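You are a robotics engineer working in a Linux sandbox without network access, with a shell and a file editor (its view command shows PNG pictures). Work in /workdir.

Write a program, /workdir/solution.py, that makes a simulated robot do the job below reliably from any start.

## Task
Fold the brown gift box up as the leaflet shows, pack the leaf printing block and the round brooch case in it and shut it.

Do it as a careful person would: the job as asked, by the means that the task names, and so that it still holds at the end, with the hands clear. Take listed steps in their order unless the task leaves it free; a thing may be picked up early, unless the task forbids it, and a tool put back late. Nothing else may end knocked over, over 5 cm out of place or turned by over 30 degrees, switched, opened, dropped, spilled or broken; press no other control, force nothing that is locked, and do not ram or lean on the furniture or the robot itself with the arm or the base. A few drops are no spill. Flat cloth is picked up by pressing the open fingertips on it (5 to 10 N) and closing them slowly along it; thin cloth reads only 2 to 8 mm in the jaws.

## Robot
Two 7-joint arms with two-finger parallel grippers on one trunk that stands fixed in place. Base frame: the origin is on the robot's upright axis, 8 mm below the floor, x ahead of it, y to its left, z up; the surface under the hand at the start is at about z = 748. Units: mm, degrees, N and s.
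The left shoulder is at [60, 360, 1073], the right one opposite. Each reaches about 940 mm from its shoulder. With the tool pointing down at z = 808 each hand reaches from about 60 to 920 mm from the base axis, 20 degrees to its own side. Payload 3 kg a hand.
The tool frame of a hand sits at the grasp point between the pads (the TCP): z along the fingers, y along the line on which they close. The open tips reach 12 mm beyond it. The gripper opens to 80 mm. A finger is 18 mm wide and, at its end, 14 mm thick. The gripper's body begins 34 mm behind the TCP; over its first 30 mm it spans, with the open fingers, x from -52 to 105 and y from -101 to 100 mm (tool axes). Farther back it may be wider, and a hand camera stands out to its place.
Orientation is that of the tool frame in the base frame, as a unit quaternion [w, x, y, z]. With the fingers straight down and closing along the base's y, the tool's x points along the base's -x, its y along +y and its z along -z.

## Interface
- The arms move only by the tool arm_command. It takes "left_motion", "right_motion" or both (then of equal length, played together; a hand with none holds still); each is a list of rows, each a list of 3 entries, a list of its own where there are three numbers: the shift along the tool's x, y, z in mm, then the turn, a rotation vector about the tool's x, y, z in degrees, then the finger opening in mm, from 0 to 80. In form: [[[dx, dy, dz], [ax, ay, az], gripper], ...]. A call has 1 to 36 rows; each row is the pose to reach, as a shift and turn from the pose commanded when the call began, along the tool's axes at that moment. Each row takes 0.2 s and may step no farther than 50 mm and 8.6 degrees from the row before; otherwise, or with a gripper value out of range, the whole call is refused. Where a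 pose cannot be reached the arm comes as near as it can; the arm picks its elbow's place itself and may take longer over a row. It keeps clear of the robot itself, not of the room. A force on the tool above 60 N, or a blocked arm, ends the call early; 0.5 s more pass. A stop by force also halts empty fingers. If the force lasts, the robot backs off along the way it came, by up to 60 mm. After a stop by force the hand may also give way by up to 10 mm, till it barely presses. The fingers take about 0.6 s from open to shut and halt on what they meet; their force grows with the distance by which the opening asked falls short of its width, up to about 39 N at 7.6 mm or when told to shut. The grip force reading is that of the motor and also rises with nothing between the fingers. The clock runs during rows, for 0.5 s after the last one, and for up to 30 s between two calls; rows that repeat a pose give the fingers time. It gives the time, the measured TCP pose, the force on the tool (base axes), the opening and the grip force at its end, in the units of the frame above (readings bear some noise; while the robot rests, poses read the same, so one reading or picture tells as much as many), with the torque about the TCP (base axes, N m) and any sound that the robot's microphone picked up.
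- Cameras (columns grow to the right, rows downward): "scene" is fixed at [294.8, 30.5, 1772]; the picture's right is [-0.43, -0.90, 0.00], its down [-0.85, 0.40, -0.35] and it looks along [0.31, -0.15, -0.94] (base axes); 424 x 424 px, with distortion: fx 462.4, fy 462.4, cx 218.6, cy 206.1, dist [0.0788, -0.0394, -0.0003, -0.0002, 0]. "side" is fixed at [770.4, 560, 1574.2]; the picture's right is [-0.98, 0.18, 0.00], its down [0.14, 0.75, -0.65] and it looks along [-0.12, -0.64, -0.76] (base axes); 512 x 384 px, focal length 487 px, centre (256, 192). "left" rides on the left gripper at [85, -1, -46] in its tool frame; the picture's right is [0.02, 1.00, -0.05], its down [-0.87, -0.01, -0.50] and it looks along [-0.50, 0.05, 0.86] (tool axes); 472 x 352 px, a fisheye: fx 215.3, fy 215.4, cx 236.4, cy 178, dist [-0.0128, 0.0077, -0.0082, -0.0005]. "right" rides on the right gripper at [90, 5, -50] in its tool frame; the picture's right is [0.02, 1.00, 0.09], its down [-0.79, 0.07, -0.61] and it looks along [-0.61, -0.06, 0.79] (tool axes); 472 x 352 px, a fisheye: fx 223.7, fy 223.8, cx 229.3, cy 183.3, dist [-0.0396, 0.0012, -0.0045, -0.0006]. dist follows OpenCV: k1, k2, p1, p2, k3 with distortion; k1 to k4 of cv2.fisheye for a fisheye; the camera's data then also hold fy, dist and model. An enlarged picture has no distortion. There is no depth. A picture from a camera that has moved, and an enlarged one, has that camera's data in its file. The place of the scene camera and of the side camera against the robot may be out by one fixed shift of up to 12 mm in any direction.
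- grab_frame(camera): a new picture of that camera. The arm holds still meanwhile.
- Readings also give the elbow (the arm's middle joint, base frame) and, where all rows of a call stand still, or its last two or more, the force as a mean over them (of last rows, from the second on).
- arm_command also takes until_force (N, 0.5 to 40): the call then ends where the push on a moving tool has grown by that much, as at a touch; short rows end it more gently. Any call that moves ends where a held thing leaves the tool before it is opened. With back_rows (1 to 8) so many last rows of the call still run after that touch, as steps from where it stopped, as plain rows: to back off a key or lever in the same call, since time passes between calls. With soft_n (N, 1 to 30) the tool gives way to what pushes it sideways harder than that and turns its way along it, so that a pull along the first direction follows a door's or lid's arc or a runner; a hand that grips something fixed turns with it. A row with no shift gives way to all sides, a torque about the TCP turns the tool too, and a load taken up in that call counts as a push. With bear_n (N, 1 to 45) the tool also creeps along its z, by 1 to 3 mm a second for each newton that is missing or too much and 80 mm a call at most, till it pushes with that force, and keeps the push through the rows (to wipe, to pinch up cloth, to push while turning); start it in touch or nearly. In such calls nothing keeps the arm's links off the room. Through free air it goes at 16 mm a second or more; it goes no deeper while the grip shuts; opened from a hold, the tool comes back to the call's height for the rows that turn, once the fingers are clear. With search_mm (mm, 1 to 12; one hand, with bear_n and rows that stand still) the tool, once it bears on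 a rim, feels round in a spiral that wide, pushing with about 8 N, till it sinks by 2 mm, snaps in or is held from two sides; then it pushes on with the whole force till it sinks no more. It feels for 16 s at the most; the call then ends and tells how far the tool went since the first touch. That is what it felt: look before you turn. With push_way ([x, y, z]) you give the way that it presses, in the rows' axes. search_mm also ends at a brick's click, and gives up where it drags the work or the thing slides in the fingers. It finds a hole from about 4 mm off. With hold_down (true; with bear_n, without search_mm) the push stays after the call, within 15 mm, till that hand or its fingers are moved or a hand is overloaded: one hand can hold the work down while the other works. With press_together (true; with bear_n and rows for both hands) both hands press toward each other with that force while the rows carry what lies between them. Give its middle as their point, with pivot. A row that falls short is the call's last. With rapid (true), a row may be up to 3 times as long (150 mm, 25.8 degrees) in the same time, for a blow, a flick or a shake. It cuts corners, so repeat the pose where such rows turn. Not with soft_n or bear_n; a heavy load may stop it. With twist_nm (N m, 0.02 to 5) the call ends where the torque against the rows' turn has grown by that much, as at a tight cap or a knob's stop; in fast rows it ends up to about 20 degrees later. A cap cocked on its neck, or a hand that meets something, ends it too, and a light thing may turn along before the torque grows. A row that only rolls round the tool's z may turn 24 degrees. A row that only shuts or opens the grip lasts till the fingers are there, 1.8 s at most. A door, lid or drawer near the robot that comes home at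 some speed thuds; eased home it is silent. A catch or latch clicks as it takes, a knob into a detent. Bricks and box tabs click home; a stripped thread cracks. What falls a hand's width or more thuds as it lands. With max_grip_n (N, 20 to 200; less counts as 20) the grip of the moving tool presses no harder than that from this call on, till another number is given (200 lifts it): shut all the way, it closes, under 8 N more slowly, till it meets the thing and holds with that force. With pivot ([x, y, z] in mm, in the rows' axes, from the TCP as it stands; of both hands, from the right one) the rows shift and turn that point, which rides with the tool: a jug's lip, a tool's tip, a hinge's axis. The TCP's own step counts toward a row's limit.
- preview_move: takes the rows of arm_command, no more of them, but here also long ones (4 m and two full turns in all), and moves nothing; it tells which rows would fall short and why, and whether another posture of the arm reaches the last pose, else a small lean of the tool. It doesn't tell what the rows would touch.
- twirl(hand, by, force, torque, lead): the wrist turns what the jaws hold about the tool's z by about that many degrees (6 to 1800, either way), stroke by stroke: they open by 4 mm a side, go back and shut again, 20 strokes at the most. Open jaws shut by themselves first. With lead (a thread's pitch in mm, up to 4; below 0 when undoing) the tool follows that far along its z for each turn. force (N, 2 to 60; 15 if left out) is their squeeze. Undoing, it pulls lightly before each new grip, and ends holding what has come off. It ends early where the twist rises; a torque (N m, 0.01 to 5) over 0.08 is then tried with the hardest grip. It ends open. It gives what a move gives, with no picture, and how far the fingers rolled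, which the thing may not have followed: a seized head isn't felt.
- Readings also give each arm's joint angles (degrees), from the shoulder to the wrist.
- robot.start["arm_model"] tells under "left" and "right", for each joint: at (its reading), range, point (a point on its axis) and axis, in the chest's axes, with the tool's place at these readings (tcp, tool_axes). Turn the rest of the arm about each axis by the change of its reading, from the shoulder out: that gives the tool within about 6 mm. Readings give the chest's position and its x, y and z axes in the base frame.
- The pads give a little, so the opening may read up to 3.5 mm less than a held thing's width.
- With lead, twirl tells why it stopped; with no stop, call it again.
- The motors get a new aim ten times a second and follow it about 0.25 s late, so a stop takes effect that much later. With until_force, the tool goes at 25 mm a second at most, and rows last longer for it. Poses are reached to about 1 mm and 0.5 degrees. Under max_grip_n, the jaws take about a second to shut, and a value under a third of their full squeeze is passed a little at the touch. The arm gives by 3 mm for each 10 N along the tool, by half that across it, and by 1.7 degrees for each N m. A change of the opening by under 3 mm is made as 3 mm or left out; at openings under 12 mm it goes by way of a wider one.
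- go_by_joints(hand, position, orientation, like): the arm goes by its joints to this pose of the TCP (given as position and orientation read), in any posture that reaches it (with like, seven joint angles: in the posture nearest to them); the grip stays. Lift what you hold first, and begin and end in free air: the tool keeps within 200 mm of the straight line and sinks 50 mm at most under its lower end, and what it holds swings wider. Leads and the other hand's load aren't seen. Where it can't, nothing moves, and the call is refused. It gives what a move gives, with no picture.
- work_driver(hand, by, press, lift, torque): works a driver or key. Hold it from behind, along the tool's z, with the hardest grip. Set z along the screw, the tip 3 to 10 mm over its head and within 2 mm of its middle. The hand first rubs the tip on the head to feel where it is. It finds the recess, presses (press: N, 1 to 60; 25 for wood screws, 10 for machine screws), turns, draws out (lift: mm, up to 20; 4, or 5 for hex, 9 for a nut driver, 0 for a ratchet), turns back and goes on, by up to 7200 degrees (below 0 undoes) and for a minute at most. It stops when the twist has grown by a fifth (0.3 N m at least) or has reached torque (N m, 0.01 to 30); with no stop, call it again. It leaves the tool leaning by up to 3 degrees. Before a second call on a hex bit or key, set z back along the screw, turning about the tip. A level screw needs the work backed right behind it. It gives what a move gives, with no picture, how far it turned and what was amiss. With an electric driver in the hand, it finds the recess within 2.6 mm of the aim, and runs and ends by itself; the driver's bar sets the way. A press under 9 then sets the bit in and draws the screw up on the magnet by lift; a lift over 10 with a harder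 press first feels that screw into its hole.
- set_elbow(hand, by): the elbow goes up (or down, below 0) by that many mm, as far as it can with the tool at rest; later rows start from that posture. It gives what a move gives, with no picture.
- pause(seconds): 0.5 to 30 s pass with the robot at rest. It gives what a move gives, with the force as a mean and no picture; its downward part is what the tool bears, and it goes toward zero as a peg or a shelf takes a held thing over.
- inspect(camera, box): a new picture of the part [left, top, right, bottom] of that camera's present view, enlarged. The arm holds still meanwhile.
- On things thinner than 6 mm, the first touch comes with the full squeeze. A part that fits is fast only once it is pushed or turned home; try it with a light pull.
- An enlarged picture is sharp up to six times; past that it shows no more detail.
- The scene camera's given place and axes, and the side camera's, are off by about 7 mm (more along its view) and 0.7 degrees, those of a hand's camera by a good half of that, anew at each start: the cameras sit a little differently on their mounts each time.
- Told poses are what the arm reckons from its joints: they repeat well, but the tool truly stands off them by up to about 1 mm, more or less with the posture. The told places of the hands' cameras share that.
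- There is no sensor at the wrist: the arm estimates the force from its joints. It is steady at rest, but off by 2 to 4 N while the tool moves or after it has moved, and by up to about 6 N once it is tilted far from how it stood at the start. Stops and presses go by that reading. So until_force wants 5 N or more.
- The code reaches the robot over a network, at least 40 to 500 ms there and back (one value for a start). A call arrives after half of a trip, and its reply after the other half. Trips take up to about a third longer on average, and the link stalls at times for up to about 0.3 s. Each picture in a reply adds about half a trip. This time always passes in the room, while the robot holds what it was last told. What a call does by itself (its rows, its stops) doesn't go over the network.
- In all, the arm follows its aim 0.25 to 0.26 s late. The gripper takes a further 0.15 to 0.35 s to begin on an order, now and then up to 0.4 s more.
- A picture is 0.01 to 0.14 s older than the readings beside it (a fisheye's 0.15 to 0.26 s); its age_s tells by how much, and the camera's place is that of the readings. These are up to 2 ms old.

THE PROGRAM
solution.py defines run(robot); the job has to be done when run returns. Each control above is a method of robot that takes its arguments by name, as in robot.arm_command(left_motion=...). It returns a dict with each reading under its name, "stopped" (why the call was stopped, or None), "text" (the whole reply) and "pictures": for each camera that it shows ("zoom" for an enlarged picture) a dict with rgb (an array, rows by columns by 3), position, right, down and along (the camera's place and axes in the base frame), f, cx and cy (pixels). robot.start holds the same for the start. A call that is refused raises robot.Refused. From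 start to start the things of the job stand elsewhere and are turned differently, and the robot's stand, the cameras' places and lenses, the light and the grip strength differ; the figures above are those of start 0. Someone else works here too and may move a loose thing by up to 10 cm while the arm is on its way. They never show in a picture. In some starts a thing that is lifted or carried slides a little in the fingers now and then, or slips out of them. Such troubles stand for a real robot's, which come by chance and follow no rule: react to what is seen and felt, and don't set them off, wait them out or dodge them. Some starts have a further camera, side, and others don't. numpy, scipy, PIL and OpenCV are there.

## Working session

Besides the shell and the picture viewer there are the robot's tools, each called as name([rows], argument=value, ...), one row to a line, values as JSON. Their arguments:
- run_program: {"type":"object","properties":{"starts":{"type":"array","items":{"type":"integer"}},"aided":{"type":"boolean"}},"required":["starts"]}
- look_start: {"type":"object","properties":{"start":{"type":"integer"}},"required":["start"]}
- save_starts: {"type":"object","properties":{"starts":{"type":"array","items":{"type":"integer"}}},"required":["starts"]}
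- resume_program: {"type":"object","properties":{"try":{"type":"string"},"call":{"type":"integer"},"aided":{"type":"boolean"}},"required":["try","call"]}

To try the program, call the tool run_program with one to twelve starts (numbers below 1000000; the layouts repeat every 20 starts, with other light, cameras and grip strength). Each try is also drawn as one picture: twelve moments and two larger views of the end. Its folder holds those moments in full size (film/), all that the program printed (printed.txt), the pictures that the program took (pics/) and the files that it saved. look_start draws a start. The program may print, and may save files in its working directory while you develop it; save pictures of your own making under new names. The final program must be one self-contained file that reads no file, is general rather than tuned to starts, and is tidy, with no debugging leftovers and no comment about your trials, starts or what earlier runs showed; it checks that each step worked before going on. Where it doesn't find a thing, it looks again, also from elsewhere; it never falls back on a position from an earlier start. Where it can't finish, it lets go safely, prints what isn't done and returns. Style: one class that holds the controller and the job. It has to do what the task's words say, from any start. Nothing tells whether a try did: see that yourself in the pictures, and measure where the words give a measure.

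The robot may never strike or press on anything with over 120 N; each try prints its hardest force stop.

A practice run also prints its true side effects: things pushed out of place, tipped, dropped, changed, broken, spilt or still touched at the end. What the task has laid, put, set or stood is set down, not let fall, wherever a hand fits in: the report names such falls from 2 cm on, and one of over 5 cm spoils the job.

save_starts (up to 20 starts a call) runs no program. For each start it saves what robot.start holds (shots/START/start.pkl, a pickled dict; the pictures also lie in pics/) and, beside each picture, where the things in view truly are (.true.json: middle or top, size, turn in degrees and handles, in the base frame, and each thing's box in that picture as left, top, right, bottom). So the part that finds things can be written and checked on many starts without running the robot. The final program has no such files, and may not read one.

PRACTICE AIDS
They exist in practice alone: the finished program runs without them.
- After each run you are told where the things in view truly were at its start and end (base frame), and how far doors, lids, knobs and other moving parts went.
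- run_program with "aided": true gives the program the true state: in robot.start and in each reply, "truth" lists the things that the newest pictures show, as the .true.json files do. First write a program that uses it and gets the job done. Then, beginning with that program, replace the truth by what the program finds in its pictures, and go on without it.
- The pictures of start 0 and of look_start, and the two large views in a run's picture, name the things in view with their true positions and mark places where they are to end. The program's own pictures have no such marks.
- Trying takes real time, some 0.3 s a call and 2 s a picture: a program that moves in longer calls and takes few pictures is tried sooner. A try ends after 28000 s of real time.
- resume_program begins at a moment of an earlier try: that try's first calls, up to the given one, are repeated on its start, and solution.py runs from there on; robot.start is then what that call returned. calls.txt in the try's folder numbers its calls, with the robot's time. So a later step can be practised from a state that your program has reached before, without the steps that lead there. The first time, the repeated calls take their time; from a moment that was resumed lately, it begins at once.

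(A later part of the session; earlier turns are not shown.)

```bash
cd /workdir && cat dev/src/c_see.py dev/src/d_plan.py
```

```text
    # ---------------------------------------------------------------- seeing

    def study_lens(self, hand):
        """Each pixel's ray in the camera's axes, and which pixels look past the hand itself."""
        camera = self.robot.start['pictures'][hand]
        position, turn = self.measured(hand)
        rows, columns = np.indices(camera['rgb'].shape[:2])
        plane = np.dstack([(columns - camera['cx']) / camera['f'], (rows - camera['cy']) / camera['fy']])
        angles = np.linspace(0, 1.3, 400)
        angle = np.interp(np.linalg.norm(plane, axis=2), self.distorted(camera, angles), angles)[..., None]
        rays = np.dstack([unit(plane) * np.sin(angle), np.cos(angle)])
        way = rays @ np.array([camera['right'], camera['down'], camera['along']]) @ turn
        mount = (camera['position'] - position) @ turn
        clear = (way[..., 0] * (TIP - mount[2]) > way[..., 2] * (15 - mount[0])) & (np.linalg.norm(plane, axis=2) < 1)
        return {'rays': rays.astype('f4'), 'clear': ndimage.binary_erosion(clear, iterations=3), 'mount': mount}

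    @staticmethod
    def distorted(camera, angle):
        return angle * np.polyval([*camera['dist'][::-1], 1], np.minimum(angle, 1.3) ** 2)

    def lookout(self, hand, place, roll=0., lean=15., stretch=335):
        """The hand pose that holds its camera at a place in the box frame, or as near it as is easy for the arm."""
        position, turn, opening = self.key(place, rot(Z, roll) @ tool(0, lean), 80, self.lens[hand]['mount'])
        for shoulder, reach in ((SHOULDER[hand].conjugate(), (335, None)), (SHOULDER[hand], (stretch, 755))):
            out = flat(position - 210 * turn[:, 2]) - shoulder
            position = position + lifted(out * (np.clip(abs(out), *reach) / abs(out) - 1), 0)
        return position, turn, opening

    def photograph(self, hand):
        self.wait(.5)
        return self.develop(hand, self.robot.grab_frame(camera=hand)['pictures'][hand])

    def develop(self, hand, picture):
        """Add to a picture how much warmer than the grey table each pixel is, leaving out both hands."""
        rgb = cv2.GaussianBlur(picture['rgb'].astype('f4'), (0, 0), .7) + 1
        clear = self.lens[hand]['clear'].copy()
        position, turn, _ = self.aim['left' if hand == 'right' else 'right']
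        for *part, radius in HAND_BALLS:
            centre = np.array([picture['right'], picture['down'], picture['along']]) @ (position + turn @ part - picture['position'])
            clear &= self.lens[hand]['rays'] @ centre < np.sqrt(abs(centre @ centre - radius ** 2))
        if hand not in self.white:
            lit = rgb[clear & (rgb[..., 2] > np.percentile(rgb[..., 2][clear], 60))]
            self.white[hand] = np.median(lit / lit[:, 1:2], axis=0)
        rgb /= self.white[hand]
        warmth = (rgb[..., 0] - rgb[..., 2]) / (rgb[..., 0] + rgb[..., 2] + 10)
        return dict(picture, hand=hand, colour=np.where(clear[..., None], rgb, np.nan), warmth=np.where(clear, warmth, np.nan))

    def camera_pose(self, view, error=None):
        error = self.mount_error[view['hand']] if error is None else error
        axes = np.array([view['right'], view['down'], view['along']]).T
        return view['position'] + axes @ error[:3], axes @ rot(error[3:])

    def sample(self, view, layer, points):
        """What a layer of the picture shows at a grid of base-frame points; NaN where it cannot see them."""
        eye, axes = self.camera_pose(view)
        way = (points - eye) @ axes
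        angle = np.arctan2(np.hypot(way[..., 0], way[..., 1]), way[..., 2])
        pixels = unit(way[..., :2]) * self.distorted(view, angle)[..., None] * (view['f'], view['fy']) + (view['cx'], view['cy'])
        return cv2.remap(view[layer], pixels.astype('f4'), None, cv2.INTER_LINEAR, borderValue=(np.nan,) * 3)

    def table_grid(self, cell, height=0.):
        x, y = np.meshgrid(np.arange(100, 1100, cell), np.arange(-900, 600, cell), indexing='ij')
        return np.dstack([x, y, np.full(x.shape, self.box[2] + height)])

    @staticmethod
    def silhouette(eye, folds):
        """The panels as a camera at eye (box frame) sees them against the table: (corners, their shadows)."""
        for corners, normal in shape(folds).values():
            corners = np.vstack([corners, corners + 1.5 * normal * np.sign((eye - corners[0]) @ normal)])
            shadows = (eye + (corners - eye) * eye[2] / np.maximum(eye[2] - corners[:, 2:], 20))[:, :2]
            hull = cv2.convexHull(shadows.astype('f4'), returnPoints=False)[:, 0]
            yield corners[hull], shadows[hull]

    def search_box(self, view):
        """Find the box anywhere in a picture by sliding and turning its silhouette over the table."""
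        grid = self.table_grid(6)
        brown = np.nan_to_num(np.clip((self.sample(view, 'warmth', grid) - BROWN) * 20, -1, 1))
        brown = np.pad(brown, 60)
        pattern = np.zeros((121, 121), 'f4')
        for _, shadows in self.silhouette(vec(0, -70, view['position'][2] - self.box[2]), self.folds):
            cv2.fillConvexPoly(pattern, np.round(shadows[:, ::-1] / 6 + 60).astype('i4'), 1)
        pattern = 3 * pattern - 2 * cv2.dilate(pattern, np.ones((7, 7)))
        best = -np.inf
        for yaw in range(-180, 180, 3):
            turned = cv2.warpAffine(pattern, cv2.getRotationMatrix2D((60, 60), yaw, 1), (121, 121))
            _, score, _, (column, row) = cv2.minMaxLoc(cv2.matchTemplate(brown, turned, cv2.TM_CCORR))
            if score > best:
                best, self.box = score, vec(*grid[row, column], yaw)

    def guess_folds(self, view, creases):
        """Set each named crease to the angle at which the silhouette best covers the brown in the picture."""
        x, y = np.mgrid[-250:250, -450:300]
        warmth = self.sample(view, 'warmth', placed(self.box, np.dstack([x, y, 0 * x])))
        brown = np.nan_to_num(np.clip((warmth - BROWN) * 20, -1, 1))
        eye = (self.camera_pose(view)[0] - self.box[:3]) @ rot(Z, self.box[3])

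        def cover(name, angle):
            covered = np.zeros(x.shape, 'u1')
            for _, shadows in self.silhouette(eye, {**self.folds, name: angle}):
                cv2.fillConvexPoly(covered, np.round(shadows[:, ::-1] + (450, 250)).astype('i4'), 1)
            return (brown * covered).sum() - 2 * abs(angle - self.folds.get(name, 0))

        for crease in creases:
            self.folds = {**self.folds, crease: max(range(0, 121, 5), key=lambda angle: cover(crease, angle))}

    def match_edges(self, view, reach):
        """Pair points of the expected silhouette with card-to-table edges within reach of them."""
        eye, axes = self.camera_pose(view)
        local_eye = (eye - self.box[:3]) @ rot(Z, self.box[3])
        covered = np.zeros((1400, 1400), 'u1')
        names, points, ways, shadows_at, normals = [], [], [], [], []
        for index, (corners, shadows) in enumerate(self.silhouette(local_eye, self.folds)):
            cv2.fillConvexPoly(covered, np.round((shadows[:, ::-1] + 700) * 16).astype('i4'), 1, shift=4)
            for k in range(len(corners)):
                run = shadows[k] - shadows[k - 1]
                length = np.linalg.norm(run)
                for t in np.linspace(3, length - 3, int(length / 4)) / length if length > 9 else ():
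                    names.append(index)
                    points.append(corners[k - 1] + t * (corners[k] - corners[k - 1]))
                    ways.append(corners[k] - corners[k - 1])
                    shadows_at.append(shadows[k - 1] + t * run)
                    normals.append(vec(run[1], -run[0]) / length)
        names, points, ways, shadows_at, normals = map(np.array, (names, points, ways, shadows_at, normals))
        outer = np.ones(len(names), bool)
        for distance in (2, 4, 7):
            outer &= covered[tuple(np.clip(np.round(shadows_at + distance * normals + 700), 0, 1399).astype(int).T)] == 0
        names, points, ways, shadows_at, normals = (a[outer] for a in (names, points, ways, shadows_at, normals))
        offsets = np.arange(-reach - 4, reach + 4.1, .5)
        lines = shadows_at[:, None] + offsets[:, None] * normals[:, None]
        lines = placed(self.box, np.dstack([lines, np.zeros(lines.shape[:2])]))
        profile = self.sample(view, 'warmth', lines)
        seen = ~np.isnan(profile).any(axis=1)
        profile = np.nan_to_num(profile)
        fall = -ndimage.gaussian_filter1d(profile, 2, axis=1, order=1, mode='nearest')
        each, peak = np.arange(len(fall)), fall[:, 8:-8].argmax(axis=1) + 8
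        before, at, after = (fall[each, peak + k] for k in (-1, 0, 1))
        inside, outside = profile[each, peak - 8], profile[each, peak + 8]
        found = seen & (at >= np.maximum(before, after)) & (inside - outside > .06) & (inside > BROWN) & (outside < BROWN)
        nudge = .5 * (after - before) / np.maximum(2 * at - before - after, 1e-9)
        edges = lines[each, peak] + nudge[:, None] * (lines[each, peak + 1] - lines[each, peak])
        return {'view': view, 'panel': names[found], 'point': points[found], 'way': ways[found],
                'ray': unit(edges[found] - eye) @ axes, 'expected': names[seen]}

    def fit(self, views, creases=(), reaches=(10, 4), calibrate=False, height_known=True):
        """Refine the box's pose, the named creases and, if asked, the cameras' mounts.

        Returns for each panel in sight the share of its silhouette that the pictures bear out.
        """
        hands = sorted({view['hand'] for view in views}) if calibrate else []
        prior = np.r_[self.box, [self.folds.get(name, 0) for name in creases], np.zeros(6 * len(hands))]
        spread = np.r_[20, 20, .05 if height_known else 20, 10, [20] * len(creases), ([3] * 3 + [.3] * 3) * len(hands)]

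        def unpack(guess):
            errors = dict(zip(hands, guess[4 + len(creases):].reshape(-1, 6)))
            return guess[:4], {**self.folds, **dict(zip(creases, guess[4:]))}, {**self.mount_error, **errors}

        def frames(folds):
            return np.array([np.c_[[c[1] - c[0], c[2] - c[0], normal, c[0]], (0, 0, 0, 1)] for c, normal in shape(folds).values()])

        def misses(guess):
            box, folds, errors = unpack(guess)
            bend = unbend @ frames(folds)
            result = []
            for match in matches:
                eye, axes = self.camera_pose(match['view'], errors[match['view']['hand']])
                own = bend[match['panel']]
                ends = [placed(box, np.einsum('ni,nij->nj', p, own[:, :3, :3]) + own[:, 3, :3]) - eye
                        for p in (match['point'], match['point'] + match['way'])]
                result.append(match['view']['f'] * (unit(np.cross(*ends)) @ axes * match['ray']).sum(axis=1))
            return np.concatenate(result)

        def softened(guess):
            miss = misses(guess)
            return np.r_[miss / np.hypot(1, miss * 6 / reach) ** .75, (guess - prior) / spread]

        guess = np.concatenate([prior[:4 + len(creases)], *(self.mount_error[hand] for hand in hands)])
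        for reach in reaches:
            matches = [self.match_edges(view, reach) for view in views]
            unbend = np.linalg.inv(frames(self.folds))
            guess = least_squares(softened, guess, x_scale=spread, max_nfev=25, ftol=1e-5).x
            self.box, self.folds, self.mount_error = unpack(guess)
        agreeing = np.concatenate([match['panel'] for match in matches])[np.abs(misses(guess)) < 1.3]
        expected = np.concatenate([match['expected'] for match in matches])
        shares = {name: np.sum(agreeing == index) / np.sum(expected == index)
                  for index, name in enumerate(PANELS) if np.sum(expected == index) > 5}
        return {**shares, 'all': len(agreeing) / max(len(expected), 60)}

    def find_good(self, view, name):
        """Where a picture shows the face of one of the goods: its place and heading in the box frame, or None."""
        face, middle = good_face(name), flat((view['position'] - self.box[:3]) @ rot(Z, self.box[3]))
        for span, step in ((340, 20), (70, 3)):
            x, y = np.mgrid[-span:span:2, -span:span:2]
            grid = placed(self.box, lifted(middle, 28) + np.dstack([x, y, 0 * x]))
            warmth = self.sample(view, 'warmth', grid)
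            light = np.log(self.sample(view, 'colour', grid) / 100) @ GOODS[name]['channels']
            light = cv2.GaussianBlur(ndimage.grey_opening(np.nan_to_num(light).astype('f4'), 3), (0, 0), 1.3)
            hue = cv2.blur(np.nan_to_num(warmth), (15, 15))
            possible = hue > BROWN if name == 'block' else hue < BROWN / 2
            possible &= cv2.blur(np.isnan(warmth).astype('f4'), (27, 27)) < .03
            possible &= (self.inset(flat(grid)) > 0) & (abs(flat(grid) - SHOULDER['left']) < 850)
            matches = []
            for angle in range(0, 360, step if name == 'block' else 360):
                pattern, weight = cv2.split(cv2.warpAffine(face, cv2.getRotationMatrix2D((26, 26), angle, 1), (53, 53)))
                weight /= weight.sum()
                pattern -= (pattern * weight).sum()
                spread = abs(cv2.filter2D(light ** 2, -1, weight) - cv2.filter2D(light, -1, weight) ** 2) + .002
                likeness = cv2.filter2D(light, -1, pattern * weight) / np.sqrt((pattern ** 2 * weight).sum() * spread)
                _, score, _, (column, row) = cv2.minMaxLoc(likeness * possible)
                matches.append((score, row, column, angle))
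            score, row, column, angle = max(matches)
            middle += x[row, column] + 1j * y[row, column]
        return (middle, angle) if score > GOODS[name]['likeness'] else None

    # ---------------------------------------------------------------- making room

    def map_table(self, views):
        """Find the table's near edge, and how far each place is from the other things that stand on it."""
        cell = 3
        grid = self.table_grid(cell)
        blank = np.zeros(grid.shape[:2], 'u1')
        for corners, _ in shape(self.folds).values():
            cv2.fillConvexPoly(blank, np.round((placed(self.box, corners) - grid[0, 0])[:, 1::-1] / cell).astype('i4'), 1)
        apart = ndimage.distance_transform_edt(blank == 0) * cell > 14
        rise, brown, marked, seen = (np.zeros(blank.shape) for _ in range(4))
        for view in views:
            light = np.log(self.sample(view, 'colour', grid)[..., 1])
            table = np.nanmedian(light[apart & (ndimage.distance_transform_edt(blank == 0) * cell < 60)])
            beyond, before = np.roll(light, -3, axis=0), np.roll(light, 3, axis=0)
            step = np.roll(light, -1, axis=0) - np.roll(light, 1, axis=0)
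            rise += np.where(apart & (beyond > table - .4) & (beyond > before + .1) & (step > 0), np.minimum(step, .4), 0)
            brown += ndimage.binary_opening((self.sample(view, 'warmth', grid) > BROWN * 1.3) & apart, iterations=2)
            marked += np.hypot(*np.gradient(light)) > .03
            seen += ~np.isnan(light)
        best = -1
        for inward in np.exp(1j * np.radians(np.arange(-20, 20, .5))):
            depth, under_box = (flat(grid) / inward).real.ravel(), (flat(self.box) / inward).real
            votes = np.bincount((depth // cell + 200).astype(int), rise.ravel() * (depth < under_box - 30))
            votes = np.convolve(votes, (1, 2, 1), 'same')
            if votes.max() > best:
                best, self.edge = votes.max(), (inward, (votes.argmax() - 199.5) * cell)
        on_table = apart & (self.inset(flat(grid)) > 20) & (np.abs(grid[..., 1] + 100) < 550)
        things = (brown > 0) & on_table
        things |= (marked > 0) & on_table & (ndimage.distance_transform_edt(~things) * cell < 60)
        things = ndimage.binary_opening(ndimage.binary_closing(things, iterations=8)) | (on_table & (seen == 0))
        distance = ndimage.distance_transform_edt(~things) - ndimage.distance_transform_edt(things)
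        self.clearance = distance * cell, flat(grid[0, 0]), cell

    def room(self, places):
        """How far places are from the nearest thing on the table."""
        distance, corner, cell = self.clearance
        cells = (places - corner) / cell
        return ndimage.map_coordinates(distance, (cells.real, cells.imag), order=0, mode='nearest')

    def inset(self, places):
        """How far places lie behind the table's near edge."""
        return (places / self.edge[0]).real - self.edge[1]

    def spot_cost(self, stage, places, turns):
        """How badly each of these poses of the box suits a stage."""
        def lack(margin, softness):
            return np.logaddexp(0, -margin / softness) * softness

        outline, support, farthest, nearest = stage
        zone = np.concatenate([np.linspace(a, b, int(abs(a - b) / 35) + 1, endpoint=False) for a, b in zip(outline, outline[1:])])
        zone = np.r_[zone, .4 * zone[::2].real + 1j * zone[::2].imag]
        zone = np.r_[zone, -zone.conj()]
        elbow_room = abs(places + np.outer(nearest, turns) - SHOULDER['right']).min(axis=0)
        return (5 * lack(self.room(places[:, None] + turns[:, None] * zone).min(axis=1), 8)
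                + 2.5 * lack(self.inset(places + turns * support), 8)
                + 8 * lack(785 - abs(places + turns * farthest - SHOULDER['left']), 8)
                + 8 * lack(elbow_room - 232, 9) + .5 * lack(elbow_room - 350, 20)
                + (np.angle(turns, True) / 4) ** 2 + (np.angle(turns, True) / 14) ** 6 + abs(places - 480) / 10)

    def choose_spot(self, stage):
        """The pose of the box that suits a stage best."""
        places = flat(self.table_grid(7)[28:100, 65:145]).ravel()
        yaws = np.arange(-21, 22, 3)
        costs = [self.spot_cost(stage, places, np.full(len(places), np.exp(1j * np.radians(yaw)))) for yaw in yaws]
        yaw, place = np.unravel_index(np.argmin(costs), np.shape(costs))
        return vec(places[place].real, places[place].imag, self.box[2], yaws[yaw])

    def plan_push(self, goal):
        """The first of up to four pushes that take the blank to a good spot; None if it lies well as it is."""
        def lack(margin):
            return np.maximum(0, -margin).reshape(*margin.shape[:2], -1).max(axis=2)

        pushes = list(steady_pushes())
        edge, way, opening, shifts, swings = map(np.array, zip(*pushes))
        outline = np.array([58 + 189j, 72 + 184j, 114 + 139j, 125 + 118j, 126 + 40j, 126 - 40j, 124 - 120j,
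                            113 - 182j, 113 - 261j, 56 - 324j, -324j, 187j])
        outline = np.r_[outline, -outline[:-2].conj()]
        hand = (edge - 19 * way)[:, None, None]
        fingers = hand + way[:, None, None] * (-9 + 1j * vec(-1, 1) * (opening[:, None, None] / 2 + 14))
        body = hand + way[:, None, None] * (-20 + 1j * vec(-100, 100))
        place, turn = np.array([flat(self.box)]), np.exp(1j * np.radians(self.box[3:]))
        spent, first = np.zeros(1), None
        best = self.spot_cost(TRAY_STAGE, place, turn)[0], None
        for _ in range(4):
            places, turns = place[:, None, None] + turn[:, None, None] * shifts, turn[:, None, None] * swings

            def at(points):
                return places[..., None] + turns[..., None] * points

            stretch = abs(at(hand) - SHOULDER['right'])
            spent = (spent[:, None] + 6 + abs(shifts[:, -1]) / 30 + 6 * lack(self.room(at(outline)[:, :, 1:]) - 12)
                     + 40 * lack(self.room(at(fingers)) - 6) + 2 * lack(self.room(at(body)) + 15)
                     + 30 * lack(np.minimum(stretch - 235, 775 - stretch)) + 12 * (lack(self.inset(at(fingers)) + 10) > 0)
                     + 2 * lack(self.inset(at(np.array([-62j, -230j, 130j]))) - (90, 30, 20))).ravel()
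            place, turn = places[..., -1].ravel(), turns[..., -1].ravel()
            first = np.arange(len(pushes)) if first is None else np.repeat(first, len(pushes))
            yaw = np.angle(turn, True)
            order = np.argsort(spent + .3 * abs(place - flat(goal)) + abs(yaw - goal[3]))[:3000]
            totals = spent[order] + self.spot_cost(TRAY_STAGE, place[order], turn[order])
            if totals.min() < best[0]:
                best = totals.min(), pushes[first[order[totals.argmin()]]]
            _, distinct = np.unique(np.c_[place.real // 25, place.imag // 25, yaw // 8][order], axis=0, return_index=True)
            place, turn, spent, first = (a[order[np.sort(distinct)[:50]]] for a in (place, turn, spent, first))
        return best[1]

    def survey(self):
        """Look over the table with both hands, find the blank and map what stands around it."""
        for ahead, aside, height in ((0, 0, 480), (60, -90, 520), (-30, 110, 430)):
            views, self.box = [], vec(0, 0, TABLE, 0)
            for x in (400 + ahead, 640 + ahead):
                self.travel_both({'left': self.lookout('left', (x, 200 + aside, height), lean=10),
                                  'right': self.lookout('right', (x, -260 + aside, height), lean=10)}, 340)
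                views += [self.photograph(hand) for hand in HANDS]
            for view in views[1:]:
                self.box[2] = TABLE
                self.search_box(view)
                if self.fit(views, reaches=(16, 8, 4), calibrate=True, height_known=False)['all'] > .5:
                    return self.map_table(views)
        raise RuntimeError('the blank is not to be found')

    def locate(self, hand, y, creases=(), height=280):
        """Look at the box from above its end at y, and update its pose and the named creases."""
        for rise in (0, 80, 160):
            self.travel(hand, self.lookout(hand, (0, y, height + rise), -90 * HANDS[hand], rise / 10 - 5))
            self.swing_elbow(hand, self.elbows[hand])
            view, folds = self.photograph(hand), self.folds
            for lost in (False, True):
                if lost:
                    self.search_box(view)
                self.fit([view], (), (12, 6))
                self.guess_folds(view, creases)
                if self.fit([view], creases, (12, 6, 4))['all'] > .55:
                    return
                self.folds = folds
        raise RuntimeError('the box is not to be seen as expected')

    def feel_table(self, hand='right'):
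        """Touch the blank's floor: that gives the table's height."""
        def at(z):
            return self.key((0, 0, z), tool(90), 80)

        self.travel(hand, at(30), 150)
        if not self.touch(hand, at(-25)):
            raise RuntimeError('the table is not where it seemed')
        self.box[2] += self.spot(hand)[2] - 3
        self.move(hand, [at(-1.5)], 3)
        self.box[2] += self.spot(hand)[2] - 3

    def push_blank(self, hand='right'):
        """Push the flat blank by its edges to where there is room to fold it."""
        goal = self.choose_spot(TRAY_STAGE)
        for _ in range(12):
            self.locate(hand, -250, height=330)
            push = self.plan_push(goal)
            if push is None:
                return
            edge, way, opening, shifts, turns = push
            middle = self.easy_roll(hand, self.box) - 40 - self.box[3]
            roll = middle + wrap(2 * (np.angle(way, True) - middle)) / 2
            centre = shifts[-1] / (1 - turns[-1])

            def at(turn, gap, z):
                place = centre + turn * (edge - (9 + gap) * way - centre)
                return self.key((place.real, place.imag, z), tool(roll + np.angle(turn, True)), opening)

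            # Fingertips that start beyond the table must pass over its edge.
            z = 1 if self.inset(flat(at(1, 9, 0)[0])) > 50 else 1.9
            self.travel(hand, at(1, 9, 4))
            self.move(hand, [at(1, 9, z)] * 2)
            z += np.clip(z - self.spot(hand)[2], -.7, .7)
            blocked = self.move(hand, [at(turn, 0, z) for turn in turns[-1] ** np.linspace(0, 1, 9)], 8, 4,
                                may_stop=True, until_force=12)
            self.move(hand, [self.shifted(hand, vec(-4 * way.real, -4 * way.imag, 4))])
            if not blocked:
                self.box = vec(*placed(self.box, (shifts[-1].real, shifts[-1].imag, 0)), self.box[3] + np.angle(turns[-1], True))
        raise RuntimeError('the blank does not go to a free place')

    def calibrate_cameras(self):
        """See the blank with each hand rolled three ways: that tells how the cameras really sit on the hands."""
        views = []
        for hand, own in (('right', -1), ('left', 1)):
            middle = self.easy_roll(hand, self.box) - self.box[3] - 15 * own
            for roll, back, height, lean in ((90, 110, 280, 5), (0, 110, 210, 12), (-90, -10, 300, 18)):
                roll = middle + roll * own
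                self.travel(hand, self.lookout(hand, vec(0, 20 * own - 50, height) - back * rot(Z, roll) @ X, roll, lean))
                views.append(self.photograph(hand))
            self.park(hand)
        if self.fit(views, reaches=(10, 4, 4), calibrate=True)['all'] < .6:
            raise RuntimeError('the views of the blank do not agree')
```

```bash
cd /workdir && cat dev/src/e_fold.py
```

```text
    # ---------------------------------------------------------------- folding

    def hold(self, hand, y, lean=15, opening=80, height=110):
        """Pin the card to the table at y with two fingertips, the wrist leaning to the hand's own side."""
        own = HANDS[hand]

        def at(z):
            return self.key((0, y, z), tool(-90 * own, 0, lean * own), opening, (9, 0, TIP))

        self.travel(hand, self.key((0, y + 25 * own, 115), tool(-90 * own, 0, 8 * own), opening), height)
        self.swing_elbow(hand, 38)
        self.travel(hand, at(8))
        self.pinning.add(hand)
        z = -8
        for _ in range(3):
            self.move(hand, [at(z)], 4)
            if self.force(hand)[2] > 34:
                break
            z -= min((38 - self.force(hand)[2]) / 2.1, 8)

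    def on_wall(self, lean, z=41):
        """The left hand's pose with its fingertips on the outer edge of the front wall's top."""
        return self.key((0, 83, z), tool(-90, 0, lean), 50, (1, 0, TIP))

    def hold_wall(self):
        """Pin the tray down by its front wall. A hand that leant any farther would squeeze the tray out from under it."""
        self.travel('left', self.key((0, 110, 130), tool(-90), 50))
        self.swing_elbow('left', 45)
        self.travel('left', self.on_wall(26, 57))
        self.pinning.add('left')
        self.move('left', [self.on_wall(26)], 4)

    def lag(self, hand, way):
        """How far a hand stays behind its aim along a way (base axes); this grows with what it pushes against."""
        return (self.aim[hand][0] - self.measured(hand)[0]) @ unit(way)

    def lift_edge(self, hand, name, effort):
        """Get a panel off the table: push on its cut edge with a finger and lead it up."""
        def pad(out, z):
            return self.key(lifted(along + way * (crease + out), z), *finger)

        def at(angle, push, dz=0.):
            return pad((width - push) * cos(angle) + .9 * sin(angle), 1.5 + (width - push) * sin(angle) - .9 * cos(angle) + dz)

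        if name in ENDS:
            way, (crease, width), along, push = 1j * HANDS[hand], ENDS[name], 0, 7.5 + effort
            finger = tool(), 0, (0, -14 * HANDS[hand], TIP)
        else:
            way, (crease, width, y, _) = name[1], WALLS[name[0]]
            along, push = 1j * y, 9 + effort
            wrist, *body = flat(placed(self.box, [(way * (crease + width + x), y + dy, 0) for x, dy in ((14, -70), (120, 10), (120, -50))]))
            # The back of a finger reaches deeper than its pad, but then the hand needs more room.
            if 265 < abs(wrist - SHOULDER[hand]) < 770 and self.room(np.array(body)).min() > -5:
                finger = tool(90, -.7 * way, -22), 0, (9, 14 * way, TIP)
            else:
                finger, push = (tool(90, 2.5 * way, -22), 80, (9, -40 * way, TIP)), push + 2
        self.travel(hand, at(0, -5, 4))
        self.move(hand, [at(0, -5, -2.5)], 2.5)
        # A fingertip that slides away from the robot digs in, so it may hardly bear on the table.
        sink = self.lag(hand, -Z) - 2.5 - np.interp(way.real, (-1, 0, 1), (.3, .7, 2.1))
        self.move(hand, [at(0, -5, sink), at(0, -1, sink), at(0, 3, sink), at(1, .7 * push, sink)]
                  + [at(angle, push - abs(angle - 16) / 25) for angle in range(4, 61, 4)], 3.5)
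        self.move(hand, [pad(.64 * width + 6, .77 * width + 7), pad(.77 * width + 12, .64 * width + 11)], 8)
        self.folds[name] = 14

    def fold_wall(self, name, top, hand='right'):
        """Push a side or a wing over to the angle top and keep it there while its crease takes the set."""
        def at(angle, gap=0.):
            if angle > 90:
                out, z = (width - 10) * cos(angle), (width - 10) * sin(angle)
            else:
                out, z = width * cos(angle) + gap - 2 * min(1, (90 - angle) / 30), max(6.4, width * sin(angle) - 10)
            place = side * (crease + out + 1.5 * sin(angle)), y, z + 1.5 - 1.5 * cos(angle)
            return self.eased(hand, self.key(place, tool(90, 0, -19), 76, (9, -38 * side, TIP)))

        side, (crease, width, _, y) = name[1], WALLS[name[0]]
        self.travel(hand, at(self.folds[name], 9))
        self.move(hand, [at(angle) for angle in np.linspace(self.folds[name], top, 18)])
        self.wait(SET_TIME + 4)
        self.move(hand, [at(angle) for angle in np.linspace(top, .45 * top, 7)])
        self.folds[name] = top * KEPT

    def lift_panels(self, hand, names, eye):
        """Lift panels till a look from above y = eye shows that they all stand off the table."""
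        for effort in (0, 1.5, 0, 3, 1, -1.5, 2, 0, 3.5, 1):
            for name in names:
                if self.folds.get(name, 0) < 15:
                    self.lift_edge(hand, name, effort)
                    self.locate(hand, eye, names)
            if all(self.folds[name] >= 15 for name in names):
                return
        raise RuntimeError('a panel does not come off the table')

    def set_walls(self, names, eye, wanted):
        """Overfold both sides or both wings till they rest at about the wanted angle."""
        for name in names:
            for more in (0, 3, 5):
                self.fold_wall(name, wanted / KEPT + more)
                self.locate('right', eye, names)
                if self.folds[name] > wanted - 4.5:
                    break
            if self.folds[name] < wanted - 15:
                raise RuntimeError(f'a {name[0]} does not stay up')

    def fold_sides(self):
        self.hold('left', 62, 22)
        self.locate('right', -225)
        self.lift_panels('right', SIDES, -225)
        self.hold('left', 170, 9)
        self.locate('right', -210, SIDES)
        self.set_walls(SIDES, -210, 89.5)

    def turn_ear(self, hand, side):
        """Take an ear between the fingers and roll the hand about the ear's crease."""
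        end = HANDS[hand]
        sense, crease, top = side * end, vec(side * 76.8, end * 78.3, 31), 90 / KEPT
        middle = self.easy_roll(hand, placed(self.box, crease)) - self.box[3]
        roll = min((-270, -90, 90, 270), key=lambda r: abs(r + sense * 78 - middle))

        def at(angle, opening, out=0.):
            place = crease + rot(Z, sense * angle) @ vec(0, end * 41, 0) + side * out * X
            return self.key(place, tool(roll + sense * angle), opening)

        start = self.folds.get(('ear', side, end), 0)
        out = 1 + 35 * cos(self.folds['side', side])
        self.travel(hand, at(start, 40, out + 2))
        self.move(hand, [at(start, 14, out)] * 2 + [at(start, 0, out / 2)] * 4)
        self.move(hand, [at(angle, 0) for angle in np.linspace(start, top, 21)], swing=8.5)
        self.wait(6)
        self.move(hand, [at(angle, 0) for angle in np.linspace(top, 85, 10)], swing=8.5)
        self.grip(hand, 30)
        self.folds['ear', side, end] = 86

    def fold_ears(self, hand):
        ears = [('ear', side, HANDS[hand]) for side in (1, -1)]
        for _ in range(3):
            for ear in ears:
                if self.folds.get(ear, 0) < 50:
                    self.turn_ear(hand, ear[1])
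            self.locate(hand, 210 * HANDS[hand], SIDES + ears)
            if all(self.folds[ear] >= 50 for ear in ears):
                return
        raise RuntimeError('an ear does not stay in')

    def fold_back_ears(self):
        self.fold_ears('right')

    def fold_front_ears(self):
        self.hold('right', -168)
        self.locate('left', 210, SIDES)
        self.fold_ears('left')

    def pinching(self, hand):
        return self.reading[hand + '_width'] > 1

    def pinch_end(self, hand, name):
        """Raise the last panel at the hand's end of the blank and take it between the fingers."""
        def way(angle):
            return vec(0, end * cos(angle), sin(angle))

        def under(angle, along, opening, shift=(0, 0, 0)):
            place = vec(0, end * crease, 1.5) + along * way(angle) + 1.5 * way(angle - 90) + shift
            return self.key(place, tool(0, 0, end * angle * (90 / PINCHED - 1)), opening, (0, end * opening / 2, TIP))

        end, (crease, width) = HANDS[hand], ENDS[name]
        self.locate(hand, end * (crease + 115))
        for _ in range(3):
            self.lift_panels(hand, [name], end * (crease + 115))
            self.travel(hand, under(22, width, width + 8, (0, end * 9, -7)))
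            self.move(hand, [under(angle, width, width + 8, -2 * end * Y - 10 * way(90 - angle / 3))
                             for angle in np.linspace(22, PINCHED, 12)])
            self.move(hand, [under(PINCHED, width - 19, 30, 13.5 * way(PINCHED - 90))], 4)
            self.grip(hand, 0)
            if self.pinching(hand):
                return
            self.locate(hand, end * (crease + 115), [name])
        raise RuntimeError('the end of the blank does not come between the fingers')

    def astride(self, y, z, lean, opening, pad=1):
        """The pose astride the front wall that has the tip of the outer pad (1) or of the inner one (-1) at y, z."""
        return self.key((0, y, z), tool(0, 0, lean), opening, (0, pad * max(opening, 10) / 2, TIP))

    def fold_front(self, hand='left'):
        """Pull the front wall up by the inner wall, then roll its top over the ears from behind."""
        def pulled(wall):
            inner = PINCHED + wall * (1 - PINCHED / 90)
            place = vec(0, 81.5, 1.5) + rot(X, wall) @ (52.5 * Y) + rot(X, inner) @ (33 * Y)
            return self.key(place, tool(0, 0, 90 - inner), 0)

        self.hold('right', -115)
        self.pinch_end(hand, 'inner')
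        self.move(hand, [pulled(wall) for wall in np.linspace(0, 90, 16)])
        self.wait(SET_TIME)
        self.move(hand, [pulled(wall) for wall in np.linspace(90, 55, 6)])
        self.grip(hand, 42)
        self.move(hand, [self.astride(*k, 42) for k in ((178, 108, 15), (210, 92, 12), (202, 68, 15))], 15)
        # The inner finger goes along with one point of the card and so keeps the wall short of upright:
        # pressed on the ears before its top covers them, the wall would wedge the sides apart.
        self.move(hand, [self.astride(*k, 20, 42) for k in ((178, 64), (149, 77), (124, 76), (104.5, 64), (93.5, 46.5))], 5, 3)

    def stroke_down(self, hand, limit):
        """Bring the wall upright and stroke the inner wall down over the ears; back off if that takes more than limit N."""
        for pose in ((41, 10, 42), (37, 9, 42), (34, 9, 42), (30, 8, 37), (27, 7, 37), (23, 5, 33), (20, 3, 33), (16, 1, 29)):
            self.move(hand, [self.astride(85, *pose)], 2.5, 3)
            if self.force(hand)[2] > limit:
                self.move(hand, [self.astride(85, 41, 10, 42), self.astride(92, 44, 30, 42)], 5, 3)
                return False
        return True

    def tuck_front(self, hand='left'):
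        """Bring the inner wall down and pinch it against the ears at its foot, where its tabs rub over the floor."""
        if not any(self.stroke_down(hand, limit) for limit in (22, 26, 32, 38, 44)):
            raise RuntimeError('the ears are in the way of the inner wall')
        for _ in range(3):
            self.move(hand, [self.astride(84, 11, 0, 29)] * 2, 2.5)
            self.move(hand, [self.astride(83, z, 0, 0) for z in np.linspace(11, 14, 8)])
            self.wait(3)
            if 7 < self.reading[hand + '_width'] < 13 and self.spot(hand)[2] < 24:
                self.box[:3] = placed(self.box, (self.spot(hand)[1] - 78) * Y)
                return
        raise RuntimeError('the inner wall does not come down over the ears')

    def lock_front(self, hand='left'):
        """Drag the pinched inner wall down, then press on the wall's top with the palm till both tabs click home."""
        def inner_pad(*pose):
            return self.astride(*pose, pad=-1)

        for more, opening in ((0, 13.5), (3, 12), (5, 16), (6, 11), (6, 13)):
            self.move(hand, [inner_pad(73, 15, 0, 0)] * 4 + [inner_pad(73, -more, 0, 0)], 2)
            self.move(hand, [inner_pad(73, 10, 0, 0)] + [inner_pad(73, 10, 0, opening)] * 3, 4)
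            for y, z, lean in ((75, 4, -2), (76, -1, -4), (77, -5, -6), (78, -8, -8), (78, -10 - more, -10)):
                if self.force(hand)[2] < 40:
                    self.move(hand, [inner_pad(y, z, lean, opening)], 2)
            self.wait(5)
            self.move(hand, [inner_pad(73, 8, 0, opening)], 4)
            if self.clicks >= 2:
                break
        else:
            raise RuntimeError('the tabs do not click')
        self.move(hand, [inner_pad(63, 8, 0, 30)] * 3, 4)
        self.folds.update({name: 90 for name in ('front', 'top', 'inner', ('side', 1), ('side', -1), ('ear', 1, 1), ('ear', -1, 1))})

    def carry_tray(self, hand='left'):
        """Pull the tray by its front wall to where both hands reach the lid."""
        goal = self.choose_spot(LID_STAGE)
        self.move(hand, [self.key((0, 78, 25), tool(), 30)])
        self.grip(hand, 4)
        self.park('right', 30)
        self.box = goal
        self.move(hand, [self.key((0, 78, 26), tool(), 4)], 15, 4)
        self.grip(hand, 40)
        self.locate('right', -340)

    def by_flap(self, wall, lid, flap):
        """The pose of the hand that pinches the flap, with back wall, lid and flap rising from the table at these angles."""
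        links = ((49, wall), (153.2 + wall / 60, lid), (22, flap))
        place = vec(0, -81.5, 1.5) + sum(length * vec(0, -cos(angle), sin(angle)) for length, angle in links)
        return self.key(place, tool(0, 0, flap - 90), 0)

    def raise_back(self, hand='right'):
        """Pull the back wall upright by the lid's flap, then lay the lid down again to fold its wings."""
        self.hold('left', -140, 20, 70)
        self.pinch_end(hand, 'flap')
        self.hold_wall()
        way_up = [self.by_flap(wall, wall, PINCHED + wall * (1 - PINCHED / 90)) for wall in (1.5, 2.5, 4, *np.linspace(6, 90, 24))]
        self.move(hand, way_up)
        self.move(hand, way_up[::-1])
        self.move('left', [self.key(vec(0, -81.5, 0) + rot(X, angle) @ vec(0, 166, 52), tool(-90, 0, 25), 80, (1, 0, TIP))
                           for angle in range(0, 34, 2)])
        self.hold('left', -140, 20, 70, 170)
        self.grip(hand, 70)
        self.folds['flap'] = 35
        self.locate(hand, -380, ['flap'])

    def fold_wings(self):
        self.lift_panels('right', WINGS, -400)
        self.hold('left', -140, 20, 42)
        self.locate('right', -400, WINGS)
        self.set_walls(WINGS, -400, 92)

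    def fold_flap(self, hand='right'):
        """Fold the flap only so far that it will still spring against the front wall and keep the lid shut."""
        self.pinch_end(hand, 'flap')
        self.hold_wall()
        self.move(hand, [self.by_flap(1, 1, flap) for flap in np.linspace(PINCHED, 113, 10)])
        self.wait(SET_TIME)

    def stand_lid(self, hand='right'):
        """Pull the back wall up again and crease the lid's hinge, so that the lid stands open off the table."""
        self.move(hand, [self.by_flap(wall, wall, max(113, wall + 49)) for wall in np.linspace(3, 84, 24)])
        self.wait(SET_TIME)
        self.move(hand, [self.by_flap(wall, 84, 133) for wall in np.linspace(80, 38, 10)])
        self.wait(6)
        self.move(hand, [self.by_flap(42, 66, 126)], 10)
        if not self.pinching(hand):
            raise RuntimeError('the flap has slipped out of the fingers')
        self.grip(hand, 40)
        self.move(hand, [self.shifted(hand, (0, 25, 45))])
        self.folds.update(back=40, lid=24, flap=60)
        self.park(hand)

    def roll_lid(self):
        """Roll the lid down with the right hand, one finger backing the wall, while the left tucks the flap in."""
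        def behind(y, z, lean):
            return self.key((0, y, z), tool(0, 0, -lean), 80, (0, -40, TIP))

        def on_lid(gape):
            return behind(-83, 41, (gape + 6.5) / 1.04)

        def in_front(y, z):
            return self.key((0, y, z), tool(-90, 0, 42), 50, (-9, 0, TIP))

        def on_flap(gape, bend):
            _, y, z = vec(0, -81.5, 50.5) + rot(X, gape) @ (153.2 * Y) + rot(X, gape - bend) @ vec(0, 30, 1.5)
            return in_front(y, max(z, 67))

        self.hold_wall()
        self.travel('right', behind(-390, 15, 20))
        self.move('right', [behind(*k) for k in ((-325, 16, 20), (-261, 17, 37), (-186, 29, 54), (-122, 36, 58))] + [on_lid(54)], 8, 4)
        self.move('left', [self.on_wall(42, 45)], 4, 2)
        self.move('right', [on_lid(33)], 4, 2)
        self.pinning.clear()
        self.move('left', [in_front(85, 62), in_front(112, 66), in_front(112, 122)], 8)
        self.move('right', [on_lid(25)], 4, 2)
        self.move('left', [on_flap(25, bend) for bend in range(20, 109, 8)], 3)
        steps = [(gape, min(108, 78 + 2 * gape)) for gape in range(24, 7, -1)]
        self.play({'left': [on_flap(*step) for step in steps], 'right': [on_lid(gape) for gape, _ in steps]})
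        self.move('left', [in_front(100, 70)], 6)
        self.move('right', [on_lid(2)], 4, 1)
        self.wait(10)
        self.move('right', [self.shifted('right', (0, -10, 60))], 10)
        self.folds = {name: 90 for name in PANELS if name[0] != 'tab' and name != 'floor'}

    def shut_lid(self):
        for _ in range(3):
            self.roll_lid()
            self.park('left')
            self.wait(10)
            self.locate('right', -140, ['back', 'lid'], 260)
            if self.folds['back'] + self.folds['lid'] > 172:
                return self.park('right')
        raise RuntimeError('the lid does not stay shut')
```

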